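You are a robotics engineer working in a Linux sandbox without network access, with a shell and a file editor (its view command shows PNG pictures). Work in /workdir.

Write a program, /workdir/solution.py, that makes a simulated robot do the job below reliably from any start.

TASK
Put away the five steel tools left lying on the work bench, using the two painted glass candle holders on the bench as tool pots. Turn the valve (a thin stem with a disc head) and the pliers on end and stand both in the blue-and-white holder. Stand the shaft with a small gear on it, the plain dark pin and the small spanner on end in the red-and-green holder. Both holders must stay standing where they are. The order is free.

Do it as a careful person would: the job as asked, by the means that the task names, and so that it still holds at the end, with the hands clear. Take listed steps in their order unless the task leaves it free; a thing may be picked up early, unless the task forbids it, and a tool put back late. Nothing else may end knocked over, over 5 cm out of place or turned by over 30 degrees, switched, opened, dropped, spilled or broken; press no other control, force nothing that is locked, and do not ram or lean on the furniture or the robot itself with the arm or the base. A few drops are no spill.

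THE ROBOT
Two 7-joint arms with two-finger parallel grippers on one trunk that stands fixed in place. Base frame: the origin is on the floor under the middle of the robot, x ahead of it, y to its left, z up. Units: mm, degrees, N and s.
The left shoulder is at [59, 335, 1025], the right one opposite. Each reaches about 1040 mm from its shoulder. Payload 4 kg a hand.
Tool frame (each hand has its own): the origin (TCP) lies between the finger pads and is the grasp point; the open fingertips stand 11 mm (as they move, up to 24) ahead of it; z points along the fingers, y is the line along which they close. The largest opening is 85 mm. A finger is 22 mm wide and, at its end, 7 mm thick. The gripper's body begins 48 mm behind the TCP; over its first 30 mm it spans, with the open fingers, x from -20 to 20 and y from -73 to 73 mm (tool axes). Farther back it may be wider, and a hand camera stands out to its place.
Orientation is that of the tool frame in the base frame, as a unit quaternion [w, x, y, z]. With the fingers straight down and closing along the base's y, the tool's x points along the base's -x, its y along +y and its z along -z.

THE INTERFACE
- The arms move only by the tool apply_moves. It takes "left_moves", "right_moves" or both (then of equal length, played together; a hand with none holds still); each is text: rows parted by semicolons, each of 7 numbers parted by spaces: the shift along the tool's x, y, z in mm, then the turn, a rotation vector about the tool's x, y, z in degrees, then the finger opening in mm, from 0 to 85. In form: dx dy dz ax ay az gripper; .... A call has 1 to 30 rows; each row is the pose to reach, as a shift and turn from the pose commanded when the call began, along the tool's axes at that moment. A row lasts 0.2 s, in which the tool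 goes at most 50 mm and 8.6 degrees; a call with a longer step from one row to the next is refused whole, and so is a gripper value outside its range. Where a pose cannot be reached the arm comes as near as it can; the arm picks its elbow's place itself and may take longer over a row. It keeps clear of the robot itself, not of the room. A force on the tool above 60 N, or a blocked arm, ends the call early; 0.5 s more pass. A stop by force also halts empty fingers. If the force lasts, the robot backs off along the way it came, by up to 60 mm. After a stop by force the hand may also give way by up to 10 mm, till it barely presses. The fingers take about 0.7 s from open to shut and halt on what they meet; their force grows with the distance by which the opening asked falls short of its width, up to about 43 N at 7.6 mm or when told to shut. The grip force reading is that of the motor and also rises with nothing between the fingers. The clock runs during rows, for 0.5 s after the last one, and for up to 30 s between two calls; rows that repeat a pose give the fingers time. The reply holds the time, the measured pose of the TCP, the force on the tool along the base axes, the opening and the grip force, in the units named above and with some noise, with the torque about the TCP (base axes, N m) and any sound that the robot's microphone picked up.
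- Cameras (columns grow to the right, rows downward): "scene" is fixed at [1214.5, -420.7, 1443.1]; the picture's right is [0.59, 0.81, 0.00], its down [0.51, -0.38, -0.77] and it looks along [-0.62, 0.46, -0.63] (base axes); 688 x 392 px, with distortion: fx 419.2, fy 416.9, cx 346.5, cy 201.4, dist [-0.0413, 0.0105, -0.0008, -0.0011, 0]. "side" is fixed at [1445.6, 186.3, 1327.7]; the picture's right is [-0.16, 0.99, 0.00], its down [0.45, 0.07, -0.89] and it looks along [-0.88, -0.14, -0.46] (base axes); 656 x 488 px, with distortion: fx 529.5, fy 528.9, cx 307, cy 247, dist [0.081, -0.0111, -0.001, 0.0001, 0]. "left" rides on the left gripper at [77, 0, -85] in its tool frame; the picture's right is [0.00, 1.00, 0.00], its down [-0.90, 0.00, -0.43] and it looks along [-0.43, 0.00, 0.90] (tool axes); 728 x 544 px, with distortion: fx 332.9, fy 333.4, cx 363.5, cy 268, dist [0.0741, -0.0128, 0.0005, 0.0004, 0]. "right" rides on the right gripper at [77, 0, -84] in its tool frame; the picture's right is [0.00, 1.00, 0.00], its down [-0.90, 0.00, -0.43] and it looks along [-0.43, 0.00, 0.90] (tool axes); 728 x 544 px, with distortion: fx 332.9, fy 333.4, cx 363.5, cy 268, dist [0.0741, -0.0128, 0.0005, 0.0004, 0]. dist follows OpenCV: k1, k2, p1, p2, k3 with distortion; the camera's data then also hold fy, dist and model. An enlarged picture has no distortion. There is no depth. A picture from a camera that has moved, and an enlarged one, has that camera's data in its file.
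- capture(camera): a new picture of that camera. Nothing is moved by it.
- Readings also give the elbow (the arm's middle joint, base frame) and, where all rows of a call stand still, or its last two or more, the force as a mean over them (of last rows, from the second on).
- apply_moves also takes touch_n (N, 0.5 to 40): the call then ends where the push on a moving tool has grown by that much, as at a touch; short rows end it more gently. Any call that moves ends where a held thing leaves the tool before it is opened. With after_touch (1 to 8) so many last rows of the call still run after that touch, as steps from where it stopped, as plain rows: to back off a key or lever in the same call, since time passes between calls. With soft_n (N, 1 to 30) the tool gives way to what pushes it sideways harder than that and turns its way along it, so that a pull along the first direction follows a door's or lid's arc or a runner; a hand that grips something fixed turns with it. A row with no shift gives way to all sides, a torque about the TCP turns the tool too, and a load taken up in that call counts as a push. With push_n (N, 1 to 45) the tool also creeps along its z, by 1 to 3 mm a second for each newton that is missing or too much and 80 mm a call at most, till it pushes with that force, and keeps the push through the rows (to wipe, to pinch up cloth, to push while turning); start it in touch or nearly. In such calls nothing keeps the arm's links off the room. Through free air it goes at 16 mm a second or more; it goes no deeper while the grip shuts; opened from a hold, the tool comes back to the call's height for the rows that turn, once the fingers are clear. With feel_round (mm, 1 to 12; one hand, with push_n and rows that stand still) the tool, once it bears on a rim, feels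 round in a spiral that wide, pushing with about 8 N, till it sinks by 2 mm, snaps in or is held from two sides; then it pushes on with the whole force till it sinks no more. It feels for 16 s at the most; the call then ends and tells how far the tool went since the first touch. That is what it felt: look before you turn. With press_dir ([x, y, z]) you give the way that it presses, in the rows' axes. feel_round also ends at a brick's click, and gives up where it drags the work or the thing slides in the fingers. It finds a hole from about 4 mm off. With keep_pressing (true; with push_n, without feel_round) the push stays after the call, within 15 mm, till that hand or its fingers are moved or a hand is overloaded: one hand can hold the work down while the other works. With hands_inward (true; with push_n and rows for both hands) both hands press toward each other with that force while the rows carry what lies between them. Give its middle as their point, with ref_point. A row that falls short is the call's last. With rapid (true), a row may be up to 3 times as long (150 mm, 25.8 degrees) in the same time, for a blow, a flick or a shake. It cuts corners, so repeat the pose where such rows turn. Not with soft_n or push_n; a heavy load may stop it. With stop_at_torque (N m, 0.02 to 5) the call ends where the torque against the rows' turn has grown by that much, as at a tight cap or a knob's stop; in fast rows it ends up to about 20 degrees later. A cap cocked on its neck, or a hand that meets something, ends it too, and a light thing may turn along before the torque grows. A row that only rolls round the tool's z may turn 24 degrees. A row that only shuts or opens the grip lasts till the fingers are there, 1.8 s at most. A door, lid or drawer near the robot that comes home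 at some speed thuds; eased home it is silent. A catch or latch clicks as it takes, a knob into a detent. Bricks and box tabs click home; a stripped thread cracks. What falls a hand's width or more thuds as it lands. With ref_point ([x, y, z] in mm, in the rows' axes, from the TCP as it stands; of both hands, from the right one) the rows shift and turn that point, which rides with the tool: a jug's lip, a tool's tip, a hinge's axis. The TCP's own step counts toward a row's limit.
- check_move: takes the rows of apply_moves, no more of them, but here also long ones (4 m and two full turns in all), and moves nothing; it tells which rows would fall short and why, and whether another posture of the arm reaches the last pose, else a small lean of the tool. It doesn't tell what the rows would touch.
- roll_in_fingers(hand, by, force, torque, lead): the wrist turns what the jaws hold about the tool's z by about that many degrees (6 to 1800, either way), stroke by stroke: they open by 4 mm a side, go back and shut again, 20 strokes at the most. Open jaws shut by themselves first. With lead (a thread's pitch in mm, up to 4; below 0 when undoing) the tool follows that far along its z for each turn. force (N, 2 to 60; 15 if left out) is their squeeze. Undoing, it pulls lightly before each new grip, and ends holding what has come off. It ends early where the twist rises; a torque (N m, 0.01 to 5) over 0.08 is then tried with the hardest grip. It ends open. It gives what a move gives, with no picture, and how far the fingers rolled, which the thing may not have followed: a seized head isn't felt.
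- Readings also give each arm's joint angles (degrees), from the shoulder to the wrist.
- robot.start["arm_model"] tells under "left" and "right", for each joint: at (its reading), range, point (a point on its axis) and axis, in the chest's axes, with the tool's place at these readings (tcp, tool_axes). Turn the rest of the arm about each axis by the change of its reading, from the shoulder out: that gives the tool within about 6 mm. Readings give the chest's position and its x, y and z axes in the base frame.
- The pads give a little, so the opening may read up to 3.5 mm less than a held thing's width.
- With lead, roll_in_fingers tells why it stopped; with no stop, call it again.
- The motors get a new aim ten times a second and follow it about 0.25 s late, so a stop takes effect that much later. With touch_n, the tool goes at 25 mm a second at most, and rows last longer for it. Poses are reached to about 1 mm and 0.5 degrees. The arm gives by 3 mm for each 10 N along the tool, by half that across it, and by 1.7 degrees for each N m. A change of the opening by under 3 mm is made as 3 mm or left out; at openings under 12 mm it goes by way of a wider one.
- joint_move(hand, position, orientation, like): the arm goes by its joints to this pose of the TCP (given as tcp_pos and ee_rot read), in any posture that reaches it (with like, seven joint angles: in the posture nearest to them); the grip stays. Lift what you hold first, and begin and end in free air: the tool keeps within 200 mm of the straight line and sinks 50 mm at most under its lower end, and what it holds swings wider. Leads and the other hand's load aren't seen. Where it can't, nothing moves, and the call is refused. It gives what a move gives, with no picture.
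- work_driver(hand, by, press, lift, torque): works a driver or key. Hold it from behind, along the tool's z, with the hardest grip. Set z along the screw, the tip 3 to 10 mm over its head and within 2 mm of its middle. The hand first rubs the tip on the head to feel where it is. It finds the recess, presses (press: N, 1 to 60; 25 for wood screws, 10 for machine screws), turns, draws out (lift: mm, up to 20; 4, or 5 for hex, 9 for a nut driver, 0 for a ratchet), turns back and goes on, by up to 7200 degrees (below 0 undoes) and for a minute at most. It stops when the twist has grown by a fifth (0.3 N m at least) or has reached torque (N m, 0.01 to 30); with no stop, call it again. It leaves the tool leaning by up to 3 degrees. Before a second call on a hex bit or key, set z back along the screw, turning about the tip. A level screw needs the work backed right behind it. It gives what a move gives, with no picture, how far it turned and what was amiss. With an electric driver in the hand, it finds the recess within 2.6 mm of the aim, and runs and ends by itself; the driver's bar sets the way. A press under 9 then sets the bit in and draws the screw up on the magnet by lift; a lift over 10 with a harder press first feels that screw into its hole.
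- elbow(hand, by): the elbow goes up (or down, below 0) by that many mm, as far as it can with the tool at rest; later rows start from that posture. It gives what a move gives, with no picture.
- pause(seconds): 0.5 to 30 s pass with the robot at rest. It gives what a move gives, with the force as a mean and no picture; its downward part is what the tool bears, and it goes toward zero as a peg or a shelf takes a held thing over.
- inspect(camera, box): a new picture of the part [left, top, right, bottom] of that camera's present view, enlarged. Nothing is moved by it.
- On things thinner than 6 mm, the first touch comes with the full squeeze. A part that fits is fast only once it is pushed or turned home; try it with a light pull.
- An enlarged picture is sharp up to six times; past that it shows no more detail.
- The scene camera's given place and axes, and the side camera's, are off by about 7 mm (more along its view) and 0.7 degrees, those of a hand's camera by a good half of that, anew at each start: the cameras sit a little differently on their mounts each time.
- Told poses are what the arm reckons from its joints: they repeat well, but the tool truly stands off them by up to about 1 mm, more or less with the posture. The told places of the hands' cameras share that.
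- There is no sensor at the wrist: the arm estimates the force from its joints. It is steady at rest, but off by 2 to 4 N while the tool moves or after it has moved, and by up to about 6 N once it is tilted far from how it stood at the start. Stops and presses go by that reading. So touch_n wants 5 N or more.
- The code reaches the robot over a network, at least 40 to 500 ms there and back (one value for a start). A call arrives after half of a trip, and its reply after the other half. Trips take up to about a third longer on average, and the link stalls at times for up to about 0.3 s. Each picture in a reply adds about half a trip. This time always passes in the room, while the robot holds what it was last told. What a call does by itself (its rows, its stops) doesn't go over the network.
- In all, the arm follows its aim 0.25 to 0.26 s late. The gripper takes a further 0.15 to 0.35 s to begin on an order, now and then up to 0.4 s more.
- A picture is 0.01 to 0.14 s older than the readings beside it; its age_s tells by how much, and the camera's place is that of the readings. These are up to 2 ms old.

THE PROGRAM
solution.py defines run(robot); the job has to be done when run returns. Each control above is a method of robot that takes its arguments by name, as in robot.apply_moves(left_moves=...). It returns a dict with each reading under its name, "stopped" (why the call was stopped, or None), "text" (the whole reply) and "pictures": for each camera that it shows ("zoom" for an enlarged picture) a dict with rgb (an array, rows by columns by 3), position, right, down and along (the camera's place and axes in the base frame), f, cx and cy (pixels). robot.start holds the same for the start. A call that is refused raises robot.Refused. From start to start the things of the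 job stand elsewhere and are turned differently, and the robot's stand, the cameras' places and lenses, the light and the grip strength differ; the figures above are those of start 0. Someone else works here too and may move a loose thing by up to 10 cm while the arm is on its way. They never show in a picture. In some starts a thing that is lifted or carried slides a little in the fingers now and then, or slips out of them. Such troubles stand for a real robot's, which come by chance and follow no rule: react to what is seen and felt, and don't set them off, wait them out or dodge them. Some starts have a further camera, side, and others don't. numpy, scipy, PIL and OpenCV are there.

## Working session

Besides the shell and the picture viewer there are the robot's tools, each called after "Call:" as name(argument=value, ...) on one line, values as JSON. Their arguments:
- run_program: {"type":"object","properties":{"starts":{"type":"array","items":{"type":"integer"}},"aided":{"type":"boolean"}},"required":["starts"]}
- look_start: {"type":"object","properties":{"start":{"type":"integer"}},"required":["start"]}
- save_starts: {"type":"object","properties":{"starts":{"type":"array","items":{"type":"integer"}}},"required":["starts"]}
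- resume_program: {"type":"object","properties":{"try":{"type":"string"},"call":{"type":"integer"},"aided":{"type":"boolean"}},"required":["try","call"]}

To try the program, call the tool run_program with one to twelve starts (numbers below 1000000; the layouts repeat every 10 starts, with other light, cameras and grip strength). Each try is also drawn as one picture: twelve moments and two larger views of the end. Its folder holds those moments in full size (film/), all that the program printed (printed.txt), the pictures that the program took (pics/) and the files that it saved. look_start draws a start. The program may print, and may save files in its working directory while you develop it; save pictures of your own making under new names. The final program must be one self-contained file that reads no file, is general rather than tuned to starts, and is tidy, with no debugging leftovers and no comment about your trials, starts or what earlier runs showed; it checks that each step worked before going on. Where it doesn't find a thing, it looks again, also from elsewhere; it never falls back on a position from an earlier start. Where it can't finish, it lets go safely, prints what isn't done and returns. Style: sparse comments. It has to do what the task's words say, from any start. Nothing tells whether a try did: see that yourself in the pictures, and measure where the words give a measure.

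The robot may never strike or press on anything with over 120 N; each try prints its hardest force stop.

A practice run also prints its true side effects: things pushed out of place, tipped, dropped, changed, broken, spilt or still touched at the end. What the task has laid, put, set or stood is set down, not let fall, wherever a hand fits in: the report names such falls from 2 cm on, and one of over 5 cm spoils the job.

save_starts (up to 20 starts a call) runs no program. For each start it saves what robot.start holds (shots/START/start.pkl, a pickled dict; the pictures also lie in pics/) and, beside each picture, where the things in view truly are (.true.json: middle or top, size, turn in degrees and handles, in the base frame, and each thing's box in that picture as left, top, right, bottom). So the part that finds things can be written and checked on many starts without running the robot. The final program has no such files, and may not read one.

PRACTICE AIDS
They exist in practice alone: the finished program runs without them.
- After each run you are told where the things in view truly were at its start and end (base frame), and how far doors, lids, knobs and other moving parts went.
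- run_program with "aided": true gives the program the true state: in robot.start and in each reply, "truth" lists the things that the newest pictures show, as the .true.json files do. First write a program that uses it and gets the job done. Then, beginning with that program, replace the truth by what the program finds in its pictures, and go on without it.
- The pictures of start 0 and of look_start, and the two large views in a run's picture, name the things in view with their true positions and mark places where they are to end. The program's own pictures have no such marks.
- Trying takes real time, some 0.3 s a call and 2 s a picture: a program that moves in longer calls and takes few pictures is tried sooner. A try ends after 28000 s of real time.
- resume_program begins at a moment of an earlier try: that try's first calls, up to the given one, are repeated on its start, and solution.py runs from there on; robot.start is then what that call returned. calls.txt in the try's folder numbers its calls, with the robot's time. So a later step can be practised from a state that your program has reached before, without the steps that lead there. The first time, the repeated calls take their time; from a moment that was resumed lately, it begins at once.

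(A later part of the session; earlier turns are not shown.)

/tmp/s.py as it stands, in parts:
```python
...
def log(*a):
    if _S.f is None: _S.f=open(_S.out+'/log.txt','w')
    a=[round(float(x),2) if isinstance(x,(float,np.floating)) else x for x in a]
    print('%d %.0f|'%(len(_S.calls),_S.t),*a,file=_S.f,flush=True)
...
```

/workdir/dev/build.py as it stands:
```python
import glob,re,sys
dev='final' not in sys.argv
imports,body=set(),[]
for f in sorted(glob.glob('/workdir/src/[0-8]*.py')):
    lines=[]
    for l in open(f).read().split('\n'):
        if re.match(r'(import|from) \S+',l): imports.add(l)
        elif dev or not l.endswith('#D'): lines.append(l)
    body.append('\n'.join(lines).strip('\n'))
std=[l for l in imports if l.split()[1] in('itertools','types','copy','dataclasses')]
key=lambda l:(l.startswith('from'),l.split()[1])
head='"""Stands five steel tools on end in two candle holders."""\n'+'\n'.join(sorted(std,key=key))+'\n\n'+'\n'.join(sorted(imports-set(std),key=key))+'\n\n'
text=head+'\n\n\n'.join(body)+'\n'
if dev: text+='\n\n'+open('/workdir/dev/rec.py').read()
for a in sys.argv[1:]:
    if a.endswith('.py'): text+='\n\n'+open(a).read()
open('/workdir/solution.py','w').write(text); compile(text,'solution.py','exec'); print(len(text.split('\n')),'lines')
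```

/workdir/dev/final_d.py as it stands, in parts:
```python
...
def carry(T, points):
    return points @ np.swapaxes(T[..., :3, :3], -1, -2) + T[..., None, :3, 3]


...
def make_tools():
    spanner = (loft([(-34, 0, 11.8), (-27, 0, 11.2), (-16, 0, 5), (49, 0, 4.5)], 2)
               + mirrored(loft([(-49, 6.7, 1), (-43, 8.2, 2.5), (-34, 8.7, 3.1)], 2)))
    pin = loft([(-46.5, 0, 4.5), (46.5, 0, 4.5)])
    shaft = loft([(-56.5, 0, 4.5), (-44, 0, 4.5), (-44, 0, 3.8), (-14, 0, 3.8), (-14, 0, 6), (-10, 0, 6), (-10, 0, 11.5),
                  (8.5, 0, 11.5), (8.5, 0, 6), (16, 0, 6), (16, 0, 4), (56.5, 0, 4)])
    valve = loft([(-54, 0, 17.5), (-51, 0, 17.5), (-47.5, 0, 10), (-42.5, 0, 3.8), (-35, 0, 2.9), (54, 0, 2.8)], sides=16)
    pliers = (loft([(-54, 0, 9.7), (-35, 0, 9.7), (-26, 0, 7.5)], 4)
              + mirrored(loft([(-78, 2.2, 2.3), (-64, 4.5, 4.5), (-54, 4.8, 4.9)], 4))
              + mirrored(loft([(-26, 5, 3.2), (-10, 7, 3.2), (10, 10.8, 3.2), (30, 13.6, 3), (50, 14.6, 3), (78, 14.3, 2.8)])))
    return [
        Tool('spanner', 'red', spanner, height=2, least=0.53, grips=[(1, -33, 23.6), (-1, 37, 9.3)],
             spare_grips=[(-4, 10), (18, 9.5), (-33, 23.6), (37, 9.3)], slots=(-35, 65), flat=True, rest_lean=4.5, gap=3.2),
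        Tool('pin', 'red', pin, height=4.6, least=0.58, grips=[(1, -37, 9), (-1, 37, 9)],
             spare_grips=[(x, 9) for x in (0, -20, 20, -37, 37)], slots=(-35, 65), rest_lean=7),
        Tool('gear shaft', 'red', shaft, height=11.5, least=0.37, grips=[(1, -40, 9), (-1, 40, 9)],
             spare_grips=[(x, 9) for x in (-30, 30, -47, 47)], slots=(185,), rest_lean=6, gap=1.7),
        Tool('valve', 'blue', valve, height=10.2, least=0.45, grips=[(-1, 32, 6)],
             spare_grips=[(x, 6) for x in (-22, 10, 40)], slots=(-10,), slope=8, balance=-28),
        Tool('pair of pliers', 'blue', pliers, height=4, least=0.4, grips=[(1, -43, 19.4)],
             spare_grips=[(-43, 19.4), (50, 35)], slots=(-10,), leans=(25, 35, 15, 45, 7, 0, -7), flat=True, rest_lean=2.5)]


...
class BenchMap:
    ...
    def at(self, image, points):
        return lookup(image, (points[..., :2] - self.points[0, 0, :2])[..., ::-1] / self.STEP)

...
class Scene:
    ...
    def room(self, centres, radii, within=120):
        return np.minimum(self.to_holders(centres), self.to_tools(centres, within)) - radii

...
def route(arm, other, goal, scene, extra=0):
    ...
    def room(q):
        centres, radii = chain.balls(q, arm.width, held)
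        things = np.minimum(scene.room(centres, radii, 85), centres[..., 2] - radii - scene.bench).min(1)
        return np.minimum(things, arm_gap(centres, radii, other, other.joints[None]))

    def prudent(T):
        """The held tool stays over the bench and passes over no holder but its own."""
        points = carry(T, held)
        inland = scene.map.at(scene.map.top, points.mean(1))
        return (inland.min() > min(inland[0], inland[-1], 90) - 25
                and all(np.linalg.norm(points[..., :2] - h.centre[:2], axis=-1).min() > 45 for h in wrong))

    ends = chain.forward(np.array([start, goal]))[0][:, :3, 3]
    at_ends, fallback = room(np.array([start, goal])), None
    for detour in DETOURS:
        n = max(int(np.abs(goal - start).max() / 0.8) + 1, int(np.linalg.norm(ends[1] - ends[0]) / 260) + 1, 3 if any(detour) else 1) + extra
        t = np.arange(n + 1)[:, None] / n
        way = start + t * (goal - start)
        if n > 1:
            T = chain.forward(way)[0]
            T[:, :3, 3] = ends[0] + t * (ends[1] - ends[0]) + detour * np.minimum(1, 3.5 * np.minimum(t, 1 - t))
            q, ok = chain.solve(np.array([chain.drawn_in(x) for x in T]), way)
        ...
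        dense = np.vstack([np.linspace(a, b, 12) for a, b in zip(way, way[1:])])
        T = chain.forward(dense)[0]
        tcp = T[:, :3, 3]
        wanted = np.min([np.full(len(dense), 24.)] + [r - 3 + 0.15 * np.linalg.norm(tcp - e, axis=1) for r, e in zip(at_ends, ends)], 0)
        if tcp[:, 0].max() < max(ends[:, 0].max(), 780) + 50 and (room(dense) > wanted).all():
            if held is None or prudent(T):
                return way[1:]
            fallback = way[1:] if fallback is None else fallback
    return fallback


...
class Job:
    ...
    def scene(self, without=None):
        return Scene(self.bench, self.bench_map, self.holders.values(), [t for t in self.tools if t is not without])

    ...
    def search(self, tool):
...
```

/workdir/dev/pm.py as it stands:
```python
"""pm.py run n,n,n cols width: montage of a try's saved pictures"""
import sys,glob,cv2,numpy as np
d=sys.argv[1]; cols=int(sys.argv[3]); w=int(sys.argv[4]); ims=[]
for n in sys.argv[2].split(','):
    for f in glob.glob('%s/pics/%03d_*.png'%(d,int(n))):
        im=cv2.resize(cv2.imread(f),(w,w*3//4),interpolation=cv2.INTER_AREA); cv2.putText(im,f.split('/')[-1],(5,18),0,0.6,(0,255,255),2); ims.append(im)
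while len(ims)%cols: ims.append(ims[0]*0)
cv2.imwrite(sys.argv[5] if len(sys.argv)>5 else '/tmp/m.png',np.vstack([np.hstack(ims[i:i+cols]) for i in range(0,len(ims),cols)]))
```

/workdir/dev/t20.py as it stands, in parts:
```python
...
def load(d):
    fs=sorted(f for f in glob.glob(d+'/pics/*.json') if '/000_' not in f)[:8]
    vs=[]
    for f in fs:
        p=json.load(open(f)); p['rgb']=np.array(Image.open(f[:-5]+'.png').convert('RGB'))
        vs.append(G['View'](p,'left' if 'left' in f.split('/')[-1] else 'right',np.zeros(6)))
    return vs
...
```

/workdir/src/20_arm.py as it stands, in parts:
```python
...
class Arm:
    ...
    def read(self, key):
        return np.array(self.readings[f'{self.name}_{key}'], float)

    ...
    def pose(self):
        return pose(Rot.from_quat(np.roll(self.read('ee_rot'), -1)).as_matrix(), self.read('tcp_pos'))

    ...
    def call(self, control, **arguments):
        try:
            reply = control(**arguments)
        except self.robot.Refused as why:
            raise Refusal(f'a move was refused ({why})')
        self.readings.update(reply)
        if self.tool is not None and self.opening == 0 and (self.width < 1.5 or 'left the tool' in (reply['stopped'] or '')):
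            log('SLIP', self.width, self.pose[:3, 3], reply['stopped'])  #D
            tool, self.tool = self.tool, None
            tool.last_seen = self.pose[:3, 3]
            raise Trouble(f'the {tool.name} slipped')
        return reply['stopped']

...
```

```bash
cd /workdir; ls runs/044_start326/pics | grep png | tr '\n' ' ' | sed 's/.png//g' | cut -c1-900; echo; awk 'NR>=112 && NR<=160 {printf "%s:%s:%s  ", $1,$2,substr($4,1,5)}' runs/044_start326/calls.txt; for s in 320 321 328; do echo; echo == $s; ls runs/044_start$s/pics | grep zoom.png | sed 's/_zoom.png//' | tr '\n' ' '; done
```

```text
000_left 000_right 000_scene 000_side 002_left 005_left 008_left 010_right 013_right 016_right 018_left 022_right 034_right 041_right 046_zoom 052_right 053_zoom 055_right 056_zoom 063_right 064_zoom 074_right 075_zoom 085_right 092_right 100_left 101_right 105_right 111_right 115_zoom 121_right 122_zoom 125_right 126_zoom 131_right 133_zoom 142_right 143_zoom 150_left 156_left 163_left 164_right 175_right 181_right 188_left 189_right 196_left 202_left 205_left 211_left 213_left 219_right 225_right 228_right 234_right 239_left 245_left 249_zoom 253_left 254_zoom 257_left 258_zoom 263_left 264_zoom 278_left 279_zoom 283_left 288_left 293_zoom 298_left 299_right 303_left 309_left 313_zoom 318_left 319_right 322_left 328_left 332_zoom 337_left 338_right 342_left 348_left 352_zoom 356_left 357_zoom 359_left 360_zoom 365_left 366_zoom 375_left 376_zoom 377_left 378_right 384_left 386_left 387

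112:260.2:apply  113:260.6:captu  114:261.4:inspe  115:265.2:joint  116:268.2:joint  117:271.9:joint  118:275.1:joint  119:278.4:joint  120:278.8:captu  121:281.6:apply  122:285.7:apply  123:290.4:apply  124:291.5:apply  125:291.9:captu  126:293.8:apply  127:295.7:apply  128:297.4:apply  129:299.4:apply  130:301.5:apply  131:303.9:apply  132:304.3:captu  133:305.1:captu  134:310.5:joint  135:313.2:joint  136:318.1:joint  137:322.9:joint  138:325.9:joint  139:328.7:joint  140:331.6:joint  141:334.8:joint  142:336.2:captu  143:339.0:apply  144:343.1:apply  145:348.2:apply  146:349.3:apply  147:349.8:captu  148:351.7:apply  149:353.6:apply  150:355.6:apply  151:359.5:joint  152:361.3:apply  153:363.6:apply  154:364.1:captu  155:364.9:captu  156:372.5:joint  157:375.6:joint  158:378.7:joint  159:381.0:joint  160:383.1:joint  
== 320
045 051 055 062 075 095 104 108 115 129 147 172 180 184 190 205 221 226 229 236 251 276 313 318 321 328 337 
== 321
046 054 057 065 075 095 101 105 112 124 142 149 152 159 174 189 194 197 204 219 235 240 243 250 259 
== 328
046 052 056 063 074 094 101 104 111 121 149 152 155 162 177 193 198 201 208 223 237 243 246 252 262 
```

```bash
cd /workdir; python3 dev/pm.py runs/044_start326 150,156,163,164,175,181,188,189,196 3 430 /tmp/m.png;  python3 dev/pm.py runs/044_start321 65,75,112,124,152,159,174 4 330 /tmp/a.png; python3 dev/pm.py runs/044_start320 115,129,184,205 4 330 /tmp/b.png; python3 dev/pm.py runs/044_start328 121,155,162,177 4 330 /tmp/c.png; python3 -c "
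import cv2,numpy as np
cv2.imwrite('/tmp/m2.png',np.vstack([cv2.imread('/tmp/%s.png'%k) for k in 'abc']))"
```

```text
(no output)
```

View /tmp/m.png

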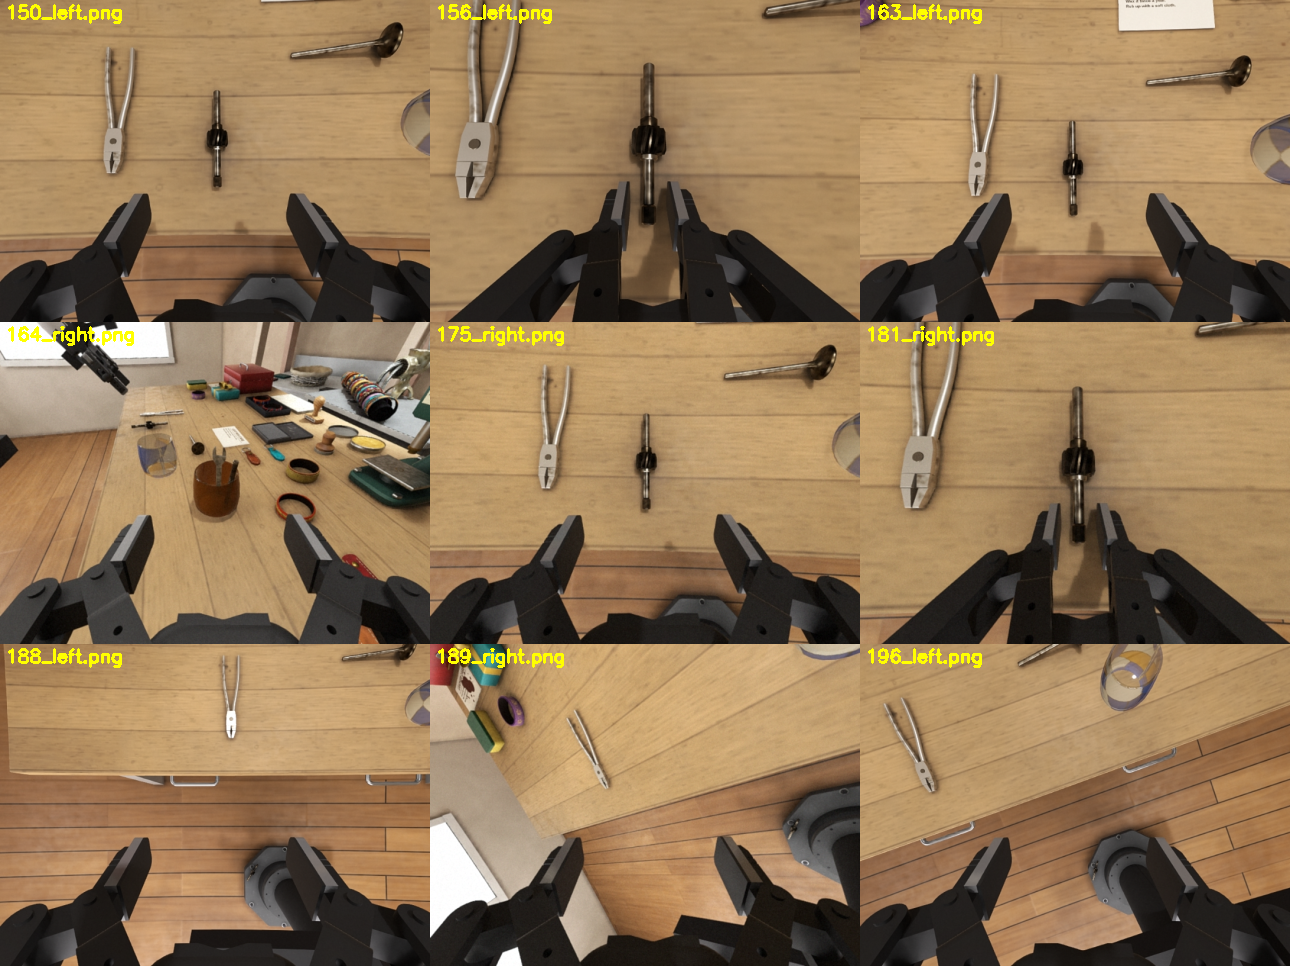

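View /tmp/m2.png

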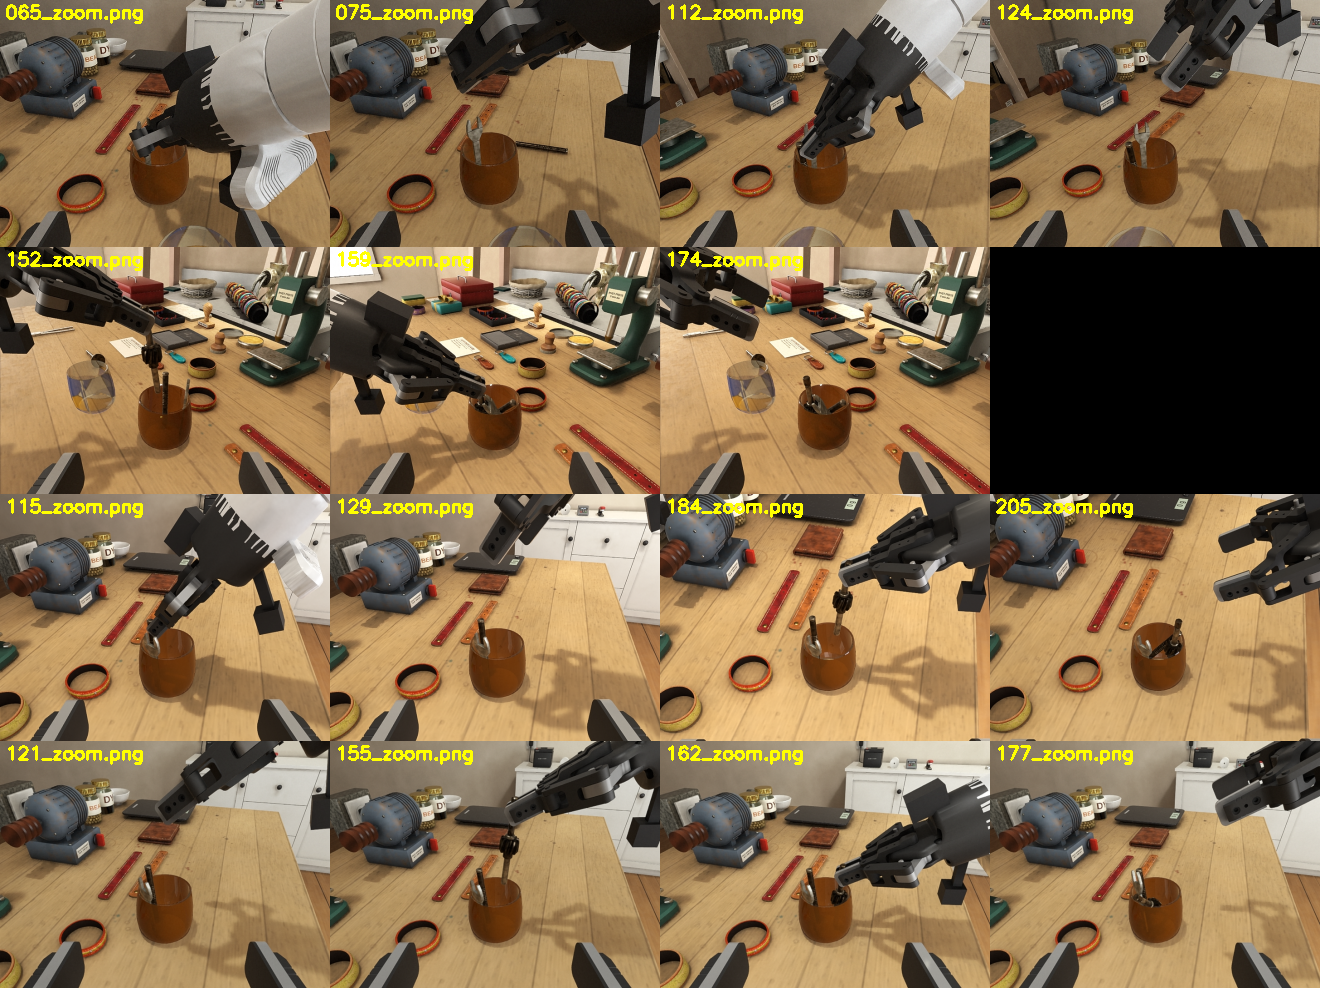

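```bash
cd /workdir; cat runs/044_start326/pics/189_right.json | cut -c1-200; echo; cat runs/044_start326/pics/181_right.json | cut -c1-200; echo; python3 - <<'E'
import json,numpy as np
for n in ('181','189'):
    p=json.load(open('/workdir/runs/044_start326/pics/%s_right.json'%n))
    C=np.column_stack([p[k] for k in('right','down','along')]); M=np.column_stack([[0,1,0],[-.903,0,-.43],[-.43,0,.903]])
    R=C@M.T; print(n,'tcp',(np.array(p['position'])-R@[77,0,-84]).round(),'z',R[:,2].round(2),'x',R[:,0].round(2))
E
grep -h "SLIP" runs/0[123]*/log.txt | wc -l; grep -n "#D" src/20_arm.py src/50_plan.py | cut -c1-200; python3 - <<'E'
import glob,re,pickle,numpy as np
# slips in logged runs: where the hand was, where the tool was then found
for f in sorted(glob.glob('/workdir/runs/0[123]*/log.txt')):
    L=open(f).read().split('\n'); out=[]
    for i,l in enumerate(L):
        if 'SLIP' in l:
            p=np.array(re.search(r'\[([^\]]*)\]',l)[1].split(),float)
            name=next(x for x in L[i:] if 'TROUBLE' in x).split('TROUBLE the ')[1].split(' slipped')[0]
            s=next((x for x in L[i:] if '| spot '+name in x),None)
            q=np.array(re.search(r'\[([^\]]*)\]',s)[1].split(),float) if s else p*np.nan
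            out.append('%s h%.0f d(%.0f,%.0f)'%(name.split()[-1][:5],p[2]-800,*(q-p)[:2]))
    if out: print(f.split('/')[3][:3],'; '.join(out),end=' | ')
E
```

```text
{"position": [625.9, 60.4, 1079.2], "right": [-0.412, -0.7359, -0.5374], "down": [-0.8976, 0.2262, 0.3784], "along": [-0.1569, 0.6382, -0.7537], "f": 332.9, "cx": 363.5, "cy": 268.0, "fy": 333.4, "dis

{"position": [620.4, 254.3, 942.4], "right": [0.0204, -0.9998, 0.001], "down": [-0.9859, -0.0203, -0.1666], "along": [0.1665, 0.0024, -0.986], "f": 332.9, "cx": 363.5, "cy": 268.0, "fy": 333.4, "dist"

181 tcp [606. 254. 829.] z [ 0.57  0.01 -0.82] x [0.82 0.02 0.57]
189 tcp [ 579.  137. 1010.] z [ 0.24  0.48 -0.84] x [ 0.88 -0.48 -0.02]
48
src/20_arm.py:149:            log('SLIP', self.width, self.pose[:3, 3], reply['stopped'])  #D
src/50_plan.py:276:            if held is not None: log('route', detour, prudent(T), scene.map.at(scene.map.top, carry(T, held).mean(1))[::6].round())  #D
011 pin h70 d(46,-0); plier h138 d(26,-28) | 011 shaft h71 d(30,37); shaft h67 d(46,-1) | 011 spann h135 d(nan,nan); valve h173 d(28,124) | 014 spann h71 d(38,-3); pin h64 d(42,2); shaft h158 d(34,137); plier h73 d(37,-6); plier h72 d(52,1); plier h72 d(38,17) | 014 pin h63 d(43,1); valve h70 d(3,-34); plier h66 d(43,9) | 014 pin h117 d(59,6); shaft h124 d(291,39) | 014 valve h170 d(24,125); plier h73 d(44,7); plier h72 d(44,-3); plier h73 d(43,14); plier h139 d(27,-12); plier h70 d(41,-25) | 015 spann h128 d(125,3); valve h177 d(12,62); valve h119 d(-6,36) | 015 spann h71 d(34,-28); valve h120 d(17,25); plier h89 d(35,5) | 015 pin h126 d(14,-7) | 019 shaft h73 d(40,2); plier h102 d(32,17) | 019 plier h247 d(82,8) | 021 plier h130 d(35,10); plier h70 d(43,11); plier h86 d(44,24) | 021 plier h121 d(18,27) | 022 shaft h130 d(15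,5) | 022 shaft h72 d(19,-43); shaft h66 d(47,-0) | 028 spann h135 d(-6,37); valve h225 d(-105,-95) | 028 shaft h64 d(47,-14); shaft h72 d(57,-2) | 028 plier h72 d(36,20) | 030 spann h135 d(-6,37); valve h225 d(-102,-95) | 033 plier h121 d(40,6) | 
```

```bash
cd /workdir; python3 - <<'E'
def sub(p,a,b):
    s=open(p).read(); assert s.count(a)==1,(p,a,s.count(a)); open(p,'w').write(s.replace(a,b))
sub('src/20_arm.py',"""            tool.last_seen = self.pose[:3, 3]
""","""            tool.last_seen = self.pose[:3, 3]
            tool.tried.pop()
""")
sub('src/10_geo.py',"slots=(-35, 65), rest_lean=7)","slots=(-35, 65), rest_lean=7.5, gap=2)")
sub('src/10_geo.py',"rest_lean=6, gap=1.7","rest_lean=6, gap=2.5")
p='src/50_plan.py'
sub(p,'''    def prudent(T):
        """The held tool stays over the bench and passes over no holder but its own."""
        points = carry(T, held)
        inland = scene.map.at(scene.map.top, points.mean(1))
        return (inland.min() > min(inland[0], inland[-1], 90) - 25
                and all(np.linalg.norm(points[..., :2] - h.centre[:2], axis=-1).min() > 45 for h in wrong))
''','''    def exposure(T):
        """How far the held tool strays toward the bench's edge or over a holder that is not its own."""
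        points = carry(T, held)
        inland = scene.map.at(scene.map.top, points.mean(1))
        return (max(0, min(inland[0], inland[-1], 110) - 20 - inland.min())
                + sum(max(0, 45 - np.linalg.norm(points[..., :2] - h.centre[:2], axis=-1).min()) for h in wrong))
''')
sub(p,"at_ends, fallback = room(np.array([start, goal])), None","at_ends, best, least = room(np.array([start, goal])), None, np.inf")
s=open(p).read(); i=s.index("            if held is not None: log('route'"); j=s.index("    return fallback")+len("    return fallback")
s=s[:i]+"""            risk = 0 if held is None else exposure(T)
            if risk == 0:
                best, least, pick = way[1:], 0, (detour, T)  #D
                break  #D
                return way[1:]
            if risk + 0.1 * detour[2] < least:
                best, least = way[1:], risk + 0.1 * detour[2]
                pick = detour, T  #D
    if held is not None and best is not None: log('route', pick[0], round(least), 'h', (carry(pick[1], held)[..., 2].min(1).max() - scene.bench).round(), scene.map.at(scene.map.top, carry(pick[1], held).mean(1))[::6].round())  #D
    return best"""+s[j:]
open(p,'w').write(s)
E
python3 dev/build.py final; diff solution.py dev/final_d.py | grep '^<'; grep -n "tried" solution.py; python3 dev/build.py
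```

```text
1469 lines
<              spare_grips=[(x, 9) for x in (0, -20, 20, -37, 37)], slots=(-35, 65), rest_lean=7.5, gap=2),
<              spare_grips=[(x, 9) for x in (-30, 30, -47, 47)], slots=(185,), rest_lean=6, gap=2.5),
<             tool.tried.pop()
<     def exposure(T):
<         """How far the held tool strays toward the bench's edge or over a holder that is not its own."""
<         return (max(0, min(inland[0], inland[-1], 110) - 20 - inland.min())
<                 + sum(max(0, 45 - np.linalg.norm(points[..., :2] - h.centre[:2], axis=-1).min()) for h in wrong))
<     at_ends, best, least = room(np.array([start, goal])), None, np.inf
<             risk = 0 if held is None else exposure(T)
<             if risk == 0:
<             if risk + 0.1 * detour[2] < least:
<                 best, least = way[1:], risk + 0.1 * detour[2]
<     return best
90:        self.tried, self.not_at = [], []
313:            tool.tried.pop()
973:            total = g.cost + 0.3 * g.postures[0][0] + g.place.cost + 2 * tool.tried.count((g.arm, g.choice[:4]))
1247:            tool.tried.pop()
1389:            if tool.tried.count((g.arm, g.choice[:4])) < 2 and approach(g, scene):
1391:                    tool.tried.append((g.arm, g.choice[:4]))
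1427:        tool.tried.append((g.arm, g.choice[:4]))
1567 lines
```

```bash
cd /workdir; ls; ls dev; wc -l solution.py dev/*.py; ls src 2>/dev/null; cat dev/build.py
```

```text
dev
pics
runs
shots
solution.py
src
start0
tools_dump.py
v
base.py
base0.py
build.py
cam.py
dn.py
e1.py
e2.py
e3.py
e4.py
e5.py
e6.py
e7.py
e8.py
ed.py
final_a.py
final_b.py
final_c.py
final_d.py
geo.py
hyb.py
kin.py
lg.sh
lib.py
mont.py
old_60_job.py
pics.py
pm.py
rec.py
replay.py
sim.py
sm.py
sol_008.py
sol_011.py
sol_014.py
sol_015.py
sol_017.py
t1.py
t10.py
t11.py
t12.py
t13.py
t14.py
t15.py
t16.py
t17.py
t18.py
t19.py
t2.py
t20.py
t3.py
t4.py
t5.py
t6.py
t7.py
t8.py
t9.py
tr.py
x1.py
  1566 solution.py
    39 dev/base.py
    39 dev/base0.py
    17 dev/build.py
   111 dev/cam.py
    17 dev/dn.py
    25 dev/e1.py
    35 dev/e2.py
    96 dev/e3.py
    18 dev/e4.py
    11 dev/e5.py
    12 dev/e6.py
    24 dev/e7.py
    34 dev/e8.py
     9 dev/ed.py
  1415 dev/final_a.py
  1459 dev/final_b.py
  1460 dev/final_c.py
  1465 dev/final_d.py
   120 dev/geo.py
    14 dev/hyb.py
    43 dev/kin.py
     9 dev/lib.py
    17 dev/mont.py
   274 dev/old_60_job.py
    15 dev/pics.py
     8 dev/pm.py
    62 dev/rec.py
    24 dev/replay.py
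    32 dev/sim.py
    22 dev/sm.py
  1405 dev/sol_008.py
  1494 dev/sol_011.py
  1495 dev/sol_014.py
  1508 dev/sol_015.py
  1510 dev/sol_017.py
    12 dev/t1.py
    20 dev/t10.py
    41 dev/t11.py
    17 dev/t12.py
    20 dev/t13.py
    34 dev/t14.py
    12 dev/t15.py
    10 dev/t16.py
    11 dev/t17.py
    28 dev/t18.py
    32 dev/t19.py
    25 dev/t2.py
    13 dev/t20.py
    24 dev/t3.py
    20 dev/t4.py
    16 dev/t5.py
    13 dev/t6.py
    14 dev/t7.py
    11 dev/t8.py
    11 dev/t9.py
    11 dev/tr.py
    18 dev/x1.py
 16317 total
10_geo.py
20_arm.py
30_view.py
40_find.py
50_plan.py
60_job.py
import glob,re,sys
dev='final' not in sys.argv
imports,body=set(),[]
for f in sorted(glob.glob('/workdir/src/[0-8]*.py')):
    lines=[]
    for l in open(f).read().split('\n'):
        if re.match(r'(import|from) \S+',l): imports.add(l)
        elif dev or not l.endswith('#D'): lines.append(l)
    body.append('\n'.join(lines).strip('\n'))
std=[l for l in imports if l.split()[1] in('itertools','types','copy','dataclasses')]
key=lambda l:(l.startswith('from'),l.split()[1])
head='"""Stands five steel tools on end in two candle holders."""\n'+'\n'.join(sorted(std,key=key))+'\n\n'+'\n'.join(sorted(imports-set(std),key=key))+'\n\n'
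text=head+'\n\n\n'.join(body)+'\n'
if dev: text+='\n\n'+open('/workdir/dev/rec.py').read()
for a in sys.argv[1:]:
    if a.endswith('.py'): text+='\n\n'+open(a).read()
open('/workdir/solution.py','w').write(text); compile(text,'solution.py','exec'); print(len(text.split('\n')),'lines')
```

```bash
cd /workdir; cat src/60_job.py
```

```text
import itertools

import numpy as np

# Camera place, azimuth, tilt and roll for the left hand; mirrored for the right.
OWN_SIDE = [((440, 340, 1150), -5, 18, 0), ((690, 270, 1160), -20, 14, -90), ((560, 300, 1200), 0, 26, 180)]
MIDDLE = ((660, 70, 1160), -25, 22, 180)
PARKED = ((500, 400, 1200), 0, 25, 180)


def station(arm, place, azimuth, tilt, roll):
    return camera_at(np.multiply(place, [1, arm.side, 1]), azimuth * arm.side, tilt, roll * arm.side)


def shift_between(tool, a, b):
    return np.linalg.norm(carry(a, tool.points) - carry(b, tool.points), axis=1).max()


class Job:
    def __init__(self, robot):
        readings = dict(robot.start)
        self.arms = [Arm(robot, name, readings) for name in ('left', 'right')]
        self.holders = {'red': Holder('red', 1.05), 'blue': Holder('blue', 1)}
        self.tools = make_tools()
        self.calibration, self.bench_map, self.felt, self.wood = None, None, False, {}

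    @property
    def bench(self):
        return self.calibration.x[12]

    def other(self, arm):
        return self.arms[arm is self.arms[0]]

    def scene(self, without=None):
        return Scene(self.bench, self.bench_map, self.holders.values(), [t for t in self.tools if t is not without])

    def contents(self, holder):
        return [t for t in self.tools if t.stored and t.holder == holder.name]

    def look(self, arm, box=None):
        view = View(arm.picture(box), arm.name, arm.mount)
        view.box = box
        fingers = hand_balls(arm.width)
        fingers = fingers[(fingers[:, 2] > -95) & (fingers[:, 0] < 30)]
        view.hide(carry(arm.pose, fingers[:, :3]), fingers[:, 3] + 3)
        other = self.other(arm)
        centres, radii = other.chain.balls(other.joints[None], other.width)
        centres = carry(other.pose @ np.linalg.inv(other.chain.forward(other.joints[None])[0][0]), centres[0])
        ahead = (centres - view.pos) @ view.rot[:, 2] > 60
        view.hide(centres[ahead], radii[ahead] + 3)
        if self.bench_map:
            view.set_wood(self.wood[arm.name])
            self.bench_map.discount_clutter(view, self.bench)
        keep(view)  #D
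        return view

    def travel(self, arm, goal, postures=None):
        postures = postures or arm.chain.postures([goal], arm.joints)
        for (_, q, _), extra in itertools.product(postures[:4], (0, 2)):
            way = route(arm, self.other(arm), q, self.scene(), extra) if self.calibration else [q]
            if way is None:
                continue
            log('travel', arm.name, len(way), np.degrees(q).round(), goal[:3, 3].round())  #D
            try:
                for step in way[:-1]:
                    arm.swing(step)
                return arm.swing(q, goal)
            except Refusal:
                continue
        raise Refusal(f'no clear way for the {arm.name} arm')

    def park(self, arm):
        goal = station(arm, *PARKED)
        if np.abs(arm.pose - goal).max() > 3:
            self.travel(arm, goal)

    def views_from(self, arm, spots):
        for spot in spots:
            try:
                self.travel(arm, station(arm, *spot))
            except Refusal:
                continue
            yield self.look(arm)

    def survey(self):
        views = [view for arm in self.arms for view in self.views_from(arm, OWN_SIDE)]
        for arm in self.arms:
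            views += self.views_from(arm, [MIDDLE])
            self.park(arm)
        self.calibration = Calibration(views)
        for arm in self.arms:
            arm.mount = self.calibration.mount(arm.name)
            self.wood[arm.name] = np.median(np.vstack([v.bench_colours(self.bench) for v in views if v.hand == arm.name]), 0)
        for view in views:
            view.set_wood(self.wood[view.hand])
        log('bench', self.bench, self.calibration.x)  #D
        self.bench_map = BenchMap(views, self.bench)
        for holder in self.holders.values():
            self.spot_holder(views, holder)
        self.spot(views, self.tools)
        self.bench_map.discount_tools(self.scene())
        for tool in self.scene().tools:
            tool.last_seen = tool.pose[:3, 3]

    def spot_holder(self, views, holder):
        """Finds a holder, where it was or else anywhere; what stands in it goes along."""
        quality, centre = (0, None) if holder.centre is None else fit_holder(views, holder, self.bench, holder.centre, 12)
        holder.seen = quality > 0.22
        if not holder.seen:
            log('holder lost', quality)  #D
            quality, centre = standing_holder(views, holder, self.bench)
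            holder.seen = quality > 0.3
        log('holder', holder.name, quality, centre, off(holder, centre))  #D
        if holder.seen:
            for tool in self.contents(holder):
                tool.pose = shifted(tool.pose, centre - holder.centre)
            holder.centre = centre
        return holder.seen

    def spot(self, views, tools, expected=None, margin=0):
        """Finds lying tools; no two things share a place, and the expected pose wins a near tie."""
        found = []
        for tool in tools:
            tool.pose = None
            for quality, T in lying_tools(views, tool, self.bench, self.bench_map, expected):
                quality -= tool.doubt(T[:3, 3])
                if quality > tool.least + margin:
                    found.append((quality + 0.12 * (expected is not None and shift_between(tool, T, expected) < 9), tool, T))
        for quality, tool, T in sorted(found, key=lambda f: -f[0]):
            if tool.pose is None and np.mean(self.scene().room(carry(T, tool.points), 0) < 4) < 0.2:
                tool.pose = T
                log('spot', tool.name, quality, T[:3, 3], round(bearing(T[:, 0]), 1), off(tool, T))  #D
        return all(tool.pose is not None for tool in tools)

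    def viewpoints(self, near):
        """Ever more views: from where the hands are, from over the place, from all round."""
        views = [self.look(arm) for arm in self.arms]
        yield views
        near = (720, 0) if near is None else near
        first, second = sorted(self.arms, key=lambda arm: -arm.side * near[1])
        place = (np.clip(near[0] - 40, 520, 720), np.clip(first.side * near[1], 60, 520), self.bench + 350)
        for arm, spots in ((first, [(place, -20 * (place[1] < 200), 22, 180), *OWN_SIDE, MIDDLE]), (second, [MIDDLE, *OWN_SIDE])):
            self.park(self.other(arm))
            for view in self.views_from(arm, spots):
                views.append(view)
                yield views

    def search(self, tool):
        for views in self.viewpoints(tool.last_seen):
            if (self.spot(views, [tool], margin=0.1 if len(views) < 5 else 0)
                    or any(self.spot([view], [tool], margin=0.1) for view in views[0 if len(views) == 2 else -1:])):
                return
        if len(tool.not_at) < 3 and self.spot(views, [tool], margin=-0.1):
            return
        centre = self.holders[tool.holder].centre
        if tool.last_seen is not None and np.linalg.norm((tool.last_seen - centre)[:2]) < 60:
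            raise Missing(f'the {tool.name} was last seen over its holder and may be hidden in it')
        raise Missing(f'the {tool.name} was not found')

    def feel_bench(self, arm, g):
        """Lowers the fingertips onto the bench and off it again; gives the height at which they touched."""
        at_edge = self.felt and self.bench_map.at(self.bench_map.top, g.pose[:3, 3]) < 30
        touched = arm.line(shifted(g.pose, -(10 if at_edge else 17) * UP), step=1, touch_n=7)
        height = carry(arm.pose, fingertips(arm.width))[:, 2].min()
        log('touch', round(height, 2), touched, arm.read('contact_force'))  #D
        arm.nudge(3 * UP)
        if at_edge and not touched:
            return self.bench
        if not touched or height > self.bench + (2.5 if self.felt else 8):
            raise Trouble('the fingers did not come down on the bench')
        if not self.felt:
            before, self.felt = self.bench, True
            self.calibration.fit(felt_height=height - 0.3)
            for a in self.arms:
                a.mount = self.calibration.mount(a.name)
            for holder in self.scene().holders:
                holder.centre[2] += self.bench - before
            for tool in self.scene().tools:
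                tool.pose[2, 3] += self.bench - before
        return height

    def aim(self, tool, g):
        """Looks at the tool from where the hand is, and moves the grasp to the place seen; false if it is not seen."""
        before = tool.pose
        if not self.spot([self.look(g.arm)], [tool], before):
            log('UNSEEN')  #D
            return False
        tool.last_seen = tool.pose[:3, 3]
        if shift_between(tool, tool.pose, before) > 9:
            tool.tried.pop()
            raise Trouble(f'the {tool.name} is not where it was')
        fresh = grasp_of(tool, g.choice, self.bench)
        g.pose, g.held = fresh.pose, fresh.held
        return True

    def hover(self, g):
        arm, other = g.arm, self.other(g.arm)
        if arm_gap(*arm.chain.balls(np.array(g.postures[0][1:]), 85), other, other.joints[None]).min() < 45:
            self.park(other)
        try:
            self.travel(arm, g.look, g.postures)
        except Refusal:
            self.park(other)
            self.travel(arm, g.look, g.postures)

    def pick(self, tool, g):
        arm, place = g.arm, tool.pose[:3, 3]
        if not self.aim(tool, g):
            tool.not_at.append(place)
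            raise Trouble(f'the {tool.name} is gone from its place')
        arm.fingers(g.opening)
        arm.go(shifted(g.pose, 12 * UP), touch_n=12)
        height = self.feel_bench(arm, g)
        self.aim(tool, g)  # In the hand's shadow the tool may not show; the width of the grip tells then.
        arm.go(shifted(g.pose, (height - self.bench) * UP))
        arm.fingers(0)
        log('grip', arm.width, g.width, arm.read('finger_force'), arm.read('contact_force'), arm.pose[:3, 3] - g.pose[:3, 3])  #D
        tool.pose = None
        if abs(arm.width - g.width) > 4:
            raise Trouble(f'the fingers missed the {tool.name}')
        arm.tool, arm.held, arm.taken_at, tool.not_at = tool, g.held, g.pose, []
        arm.go(arm.chain.drawn_in(shifted(g.pose, 45 * UP)), step=10)

    def post(self, g, holder, start):
        """Brings the free hand to where it sees the holder, and across the other's pads above it; false if it cannot."""
        observer, p, target = self.other(g.arm), g.place, holder.centre + 110 * UP
        busy = np.vstack([g.arm.joints, np.linspace(start, p.postures[0][1], 6), p.postures[0][2]])
        options, scene = [], self.scene()
        for cost, T in lookouts(observer, target, unit(p.pose[:3, 1] * [1, 1, 0]))[:80]:
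            for strain, q, _ in observer.chain.postures([T], observer.joints)[:1]:
                centres, radii = observer.chain.balls(q[None], 85)
                if arm_gap(centres, radii, g.arm, busy)[0] > 45 and scene.room(centres, radii).min() > 50:
                    options.append((cost + 0.25 * strain, T, q))
            if len(options) > 7:
                break
        for cost, T, q in sorted(options, key=lambda o: o[0]):
            log('post', round(cost, 1), (target - carry(T, CAMERA[None])[0]).round(), p.pose[:3, 1])  #D
            try:
                self.travel(observer, T, [(0, q, q)])
                return True
            except Refusal:
                continue
        log('NO POST')  #D
        self.park(observer)
        return False

    def watch(self, arm, holder, backdrop):
        """Looks with both cameras and updates the holder's place; gives the free hand's view."""
        own, view = self.look(arm), self.look(self.other(arm), backdrop.box)
        if not (self.spot_holder([own, view], holder) or self.spot_holder([own, self.look(self.other(arm))], holder)):
            raise Trouble(f'the {holder.name} holder is not where it was')
        view.compare(backdrop)
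        return view

    def measure(self, g, view):
        """Updates the way the tool sits in the fingers."""
        arm, tool = g.arm, g.arm.tool
        quality, held = fit_held(view, tool, arm.pose, g.held, g.pinch)
        log('in hand', quality, off(tool, arm.pose @ g.held), off(tool, arm.pose @ held))  #D
        draw([view], [(tool.pieces, arm.pose @ held)])  #D
        stash('held', views=[view], tool=tool.name, hand=arm.pose, held=g.held, pinch=g.pinch)  #D
        if quality > 0.35:
            arm.held = g.held = held

    def lower(self, tool, g, holder, backdrop):
        """Lowers the held tool onto the holder's floor; gives the placement reached."""
        arm, p, shunned = g.arm, g.place, []
        self.travel(arm, p.stage, p.postures)
        for _ in range(9):
            self.measure(g, self.watch(arm, holder, backdrop))
            p = placement(tool, holder, g, self.scene(), arm.joints, shunned, like=p.pose)
            if p is None:
                break
            up, centre = rise_of(p.tool_pose), holder.centre
            off_line = shift_between(tool, arm.pose @ g.held, p.way[0] @ g.held)
            log('place', round(p.cost, 1), 'lean', np.degrees(np.arccos(min(1, up[2]))).round(1), 'dir', bearing(up).round(), p.foot - holder.centre, off_line)  #D
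            if np.abs(p.postures[0][1] - arm.joints).max() > 0.5 or np.linalg.norm(arm.pose[:2, 3] - p.stage[:2, 3]) > 50:
                self.travel(arm, p.stage, p.postures)
            arm.go(p.way[0], touch_n=12)
            if off_line > 8:
                continue
            (arm.line(p.way[1], step=5, touch_n=8) or arm.line(p.way[2], step=2, touch_n=8)
             or arm.line(shifted(p.pose, -8 * up), step=1, touch_n=5))
            height = arm.pose[2, 3] - p.pose[2, 3]
            log('floor', round(height, 1), arm.read('contact_force'), arm.width)  #D
            self.watch(arm, holder, backdrop)
            if height < 12 and np.linalg.norm(holder.centre - centre) < 6:
                log('down', off(tool, p.tool_pose))  #D
                return p
            shunned.append(p.foot)
            arm.go(p.way[0], step=8)
            arm.go(p.stage)
        raise Trouble(f'the {tool.name} did not go into its holder')

    def backdrop(self, tool, g, holder):
        """The free hand's view of the holder before the tool comes, and the share of the tool's way that it shows."""
        observer, top = self.other(g.arm), g.place.stage[2, 3] - self.bench
        view = self.look(observer, observer.box(holder.centre + (top / 2 + 10) * UP, top / 2 + 55))
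        view.hide(carry(g.arm.pose @ g.held, tool.points), 5)
        way = carry(np.array([g.place.stage, g.place.way[0]]) @ g.held, tool.points)
        log('backdrop', lookup(view.free, view.project(way)).mean(1))  #D
        return view, lookup(view.free, view.project(way)).mean()

    def stand(self, tool, g, holder, backdrop):
        arm = g.arm
        p = self.lower(tool, g, holder, backdrop)
        arm.tool, tool.pose, tool.last_seen, tool.stored = None, p.tool_pose, holder.centre, True
        arm.let_go(release_width(tool, g, p, self.scene(tool)))
        log('release', arm.opening - g.width)  #D
        arm.go(p.away, step=8)
        arm.go(arm.chain.drawn_in(shifted(p.away, 50 * UP)))
        arm.fingers(85)
        view = self.watch(arm, holder, backdrop)
        stash('stood', views=[view], holder=holder, tools=[tool], bench=self.bench)  #D
        quality, T = fit_standing(view, tool, holder)
        draw([view], [(tool.pieces, T)])  #D
        log('stood', quality, off(tool, T), [(t.name, off(t, t.pose)) for t in self.contents(holder)])  #D
        if quality < 0.35:
            tool.pose, tool.stored = None, False
            raise Trouble(f'the {tool.name} is not seen in its holder')
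        if shift_between(tool, T, tool.pose) > 15:
            tool.pose = T

    def resting_places(self, arm, tool, held, near):
        return resting_places(arm, tool, held, self.holders[tool.holder], self.scene(tool), near)

    def lay_down(self, arm):
        """Lays the held tool on a handy place, or else where it was taken."""
        self.park(self.other(arm))
        back = [arm.chain.drawn_in(shifted(arm.taken_at, 100 * UP)), arm.taken_at]
        for (above, down), postures in itertools.chain(self.resting_places(arm, arm.tool, arm.held, arm.joints),
                                                       [(back, arm.chain.postures(back, arm.joints))]):
            try:
                self.travel(arm, above, postures)
            except Refusal:
                continue
            arm.line(shifted(down, 8 * UP), step=5, touch_n=8) or arm.line(shifted(down, -8 * UP), step=1, touch_n=6)
            log('laid', (down @ arm.held)[:3, 3], round(bearing((down @ arm.held)[:, 0])), arm.pose[2, 3] - down[2, 3])  #D
            arm.tool.last_seen, arm.tool = (down @ arm.held)[:3, 3], None
            return self.clear(arm)
        raise Trouble(f'no place to lay down the {arm.tool.name}')

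    def move_handier(self, tool):
        """Takes the tool in any way and lays it where it can be taken for standing."""
        scene, leans = self.scene(), (15, 0, 30, 45, 56)
        for g in (g for grip in tool.spare_grips for g in grasps(self.arms, tool, scene, [(1, *grip), (-1, *grip)], leans)):
            if tool.tried.count((g.arm, g.choice[:4])) < 2 and approach(g, scene):
                if next(self.resting_places(g.arm, tool, g.held, g.postures[0][2]), None):
                    log('RELAY', tool.name, g.arm.name, g.choice)  #D
                    tool.tried.append((g.arm, g.choice[:4]))
                    self.hover(g)
                    self.pick(tool, g)
                    return self.lay_down(g.arm)
        tool.pose = None
        raise Trouble(f'no way to take the {tool.name}')

    def clear(self, arm):
        """Lifts the hand, and what it holds, over the holders; an empty hand opens."""
        if arm.tool is None and arm.opening == 0:
            arm.fingers(arm.width + 16)
        rise = self.bench + 130 - arm.pose[2, 3]
        if arm.tool is not None:
            rise = max(rise, self.bench + 100 - carry(arm.pose @ arm.held, arm.tool.points)[:, 2].min())
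        if rise > 0:
            arm.line(arm.chain.drawn_in(shifted(arm.pose, rise * UP)), step=12)
        if arm.tool is None and arm.opening < 85:
            arm.fingers(85)

    def free_hands(self):
        for arm in self.arms:
            self.clear(arm)
        for arm in self.arms:
            if arm.tool is not None:
                self.lay_down(arm)

    def put_away(self, tool):
        holder = self.holders[tool.holder]
        self.free_hands()
        if not holder.seen and not any(self.spot_holder(views, holder) for views in self.viewpoints(holder.centre)):
            raise Missing(f'the {holder.name} holder was not found')
        if tool.pose is None:
            self.search(tool)
        g = plan_transfer(self.arms, tool, holder, self.scene(), self.scene(tool))
        if g is None:
            return self.move_handier(tool)
        log('PLAN', tool.name, g.arm.name, g.choice, round(g.cost, 1), round(g.place.cost, 1))  #D
        tool.tried.append((g.arm, g.choice[:4]))
        self.hover(g)
        posted = self.post(g, holder, g.postures[0][2])
        self.pick(tool, g)
        backdrop, shown = self.backdrop(tool, g, holder) if posted else (None, 0)
        if shown < 0.6:
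            stage = g.place.stage
            self.travel(g.arm, shifted(stage, -45 * unit(stage[:3, 2] * [1, 1, 0])), g.place.postures)
            if not posted:
                self.post(g, holder, g.arm.joints)
            backdrop, _ = self.backdrop(tool, g, holder)
        self.stand(tool, g, holder, backdrop)


def attempt(step, *arguments):
    """Gives what went wrong, or None."""
    try:
        step(*arguments)
    except (Trouble, ValueError, IndexError, cv2.error) as why:
        log('TROUBLE', why, '' if isinstance(why, Trouble) else _tb.format_exc())  #D
        print(f'Setback: {why}.')
        return why


def run(robot):
    job = Job(robot)
    if attempt(job.survey) and attempt(job.survey):
        print('Nothing is put away: the bench was not found.')
        return
    troubles = {}
    for tool in job.tools * 2:
        for _ in range(7):
            if tool.stored:
                break
            troubles[tool] = attempt(job.put_away, tool)
            if isinstance(troubles[tool], Missing):
                break
    attempt(job.free_hands)
    for arm in job.arms:
        attempt(job.park, arm)
    for tool in job.tools:
        if not tool.stored:
            print(f'The {tool.name} is not known to be in its holder: {troubles[tool]}.')
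```

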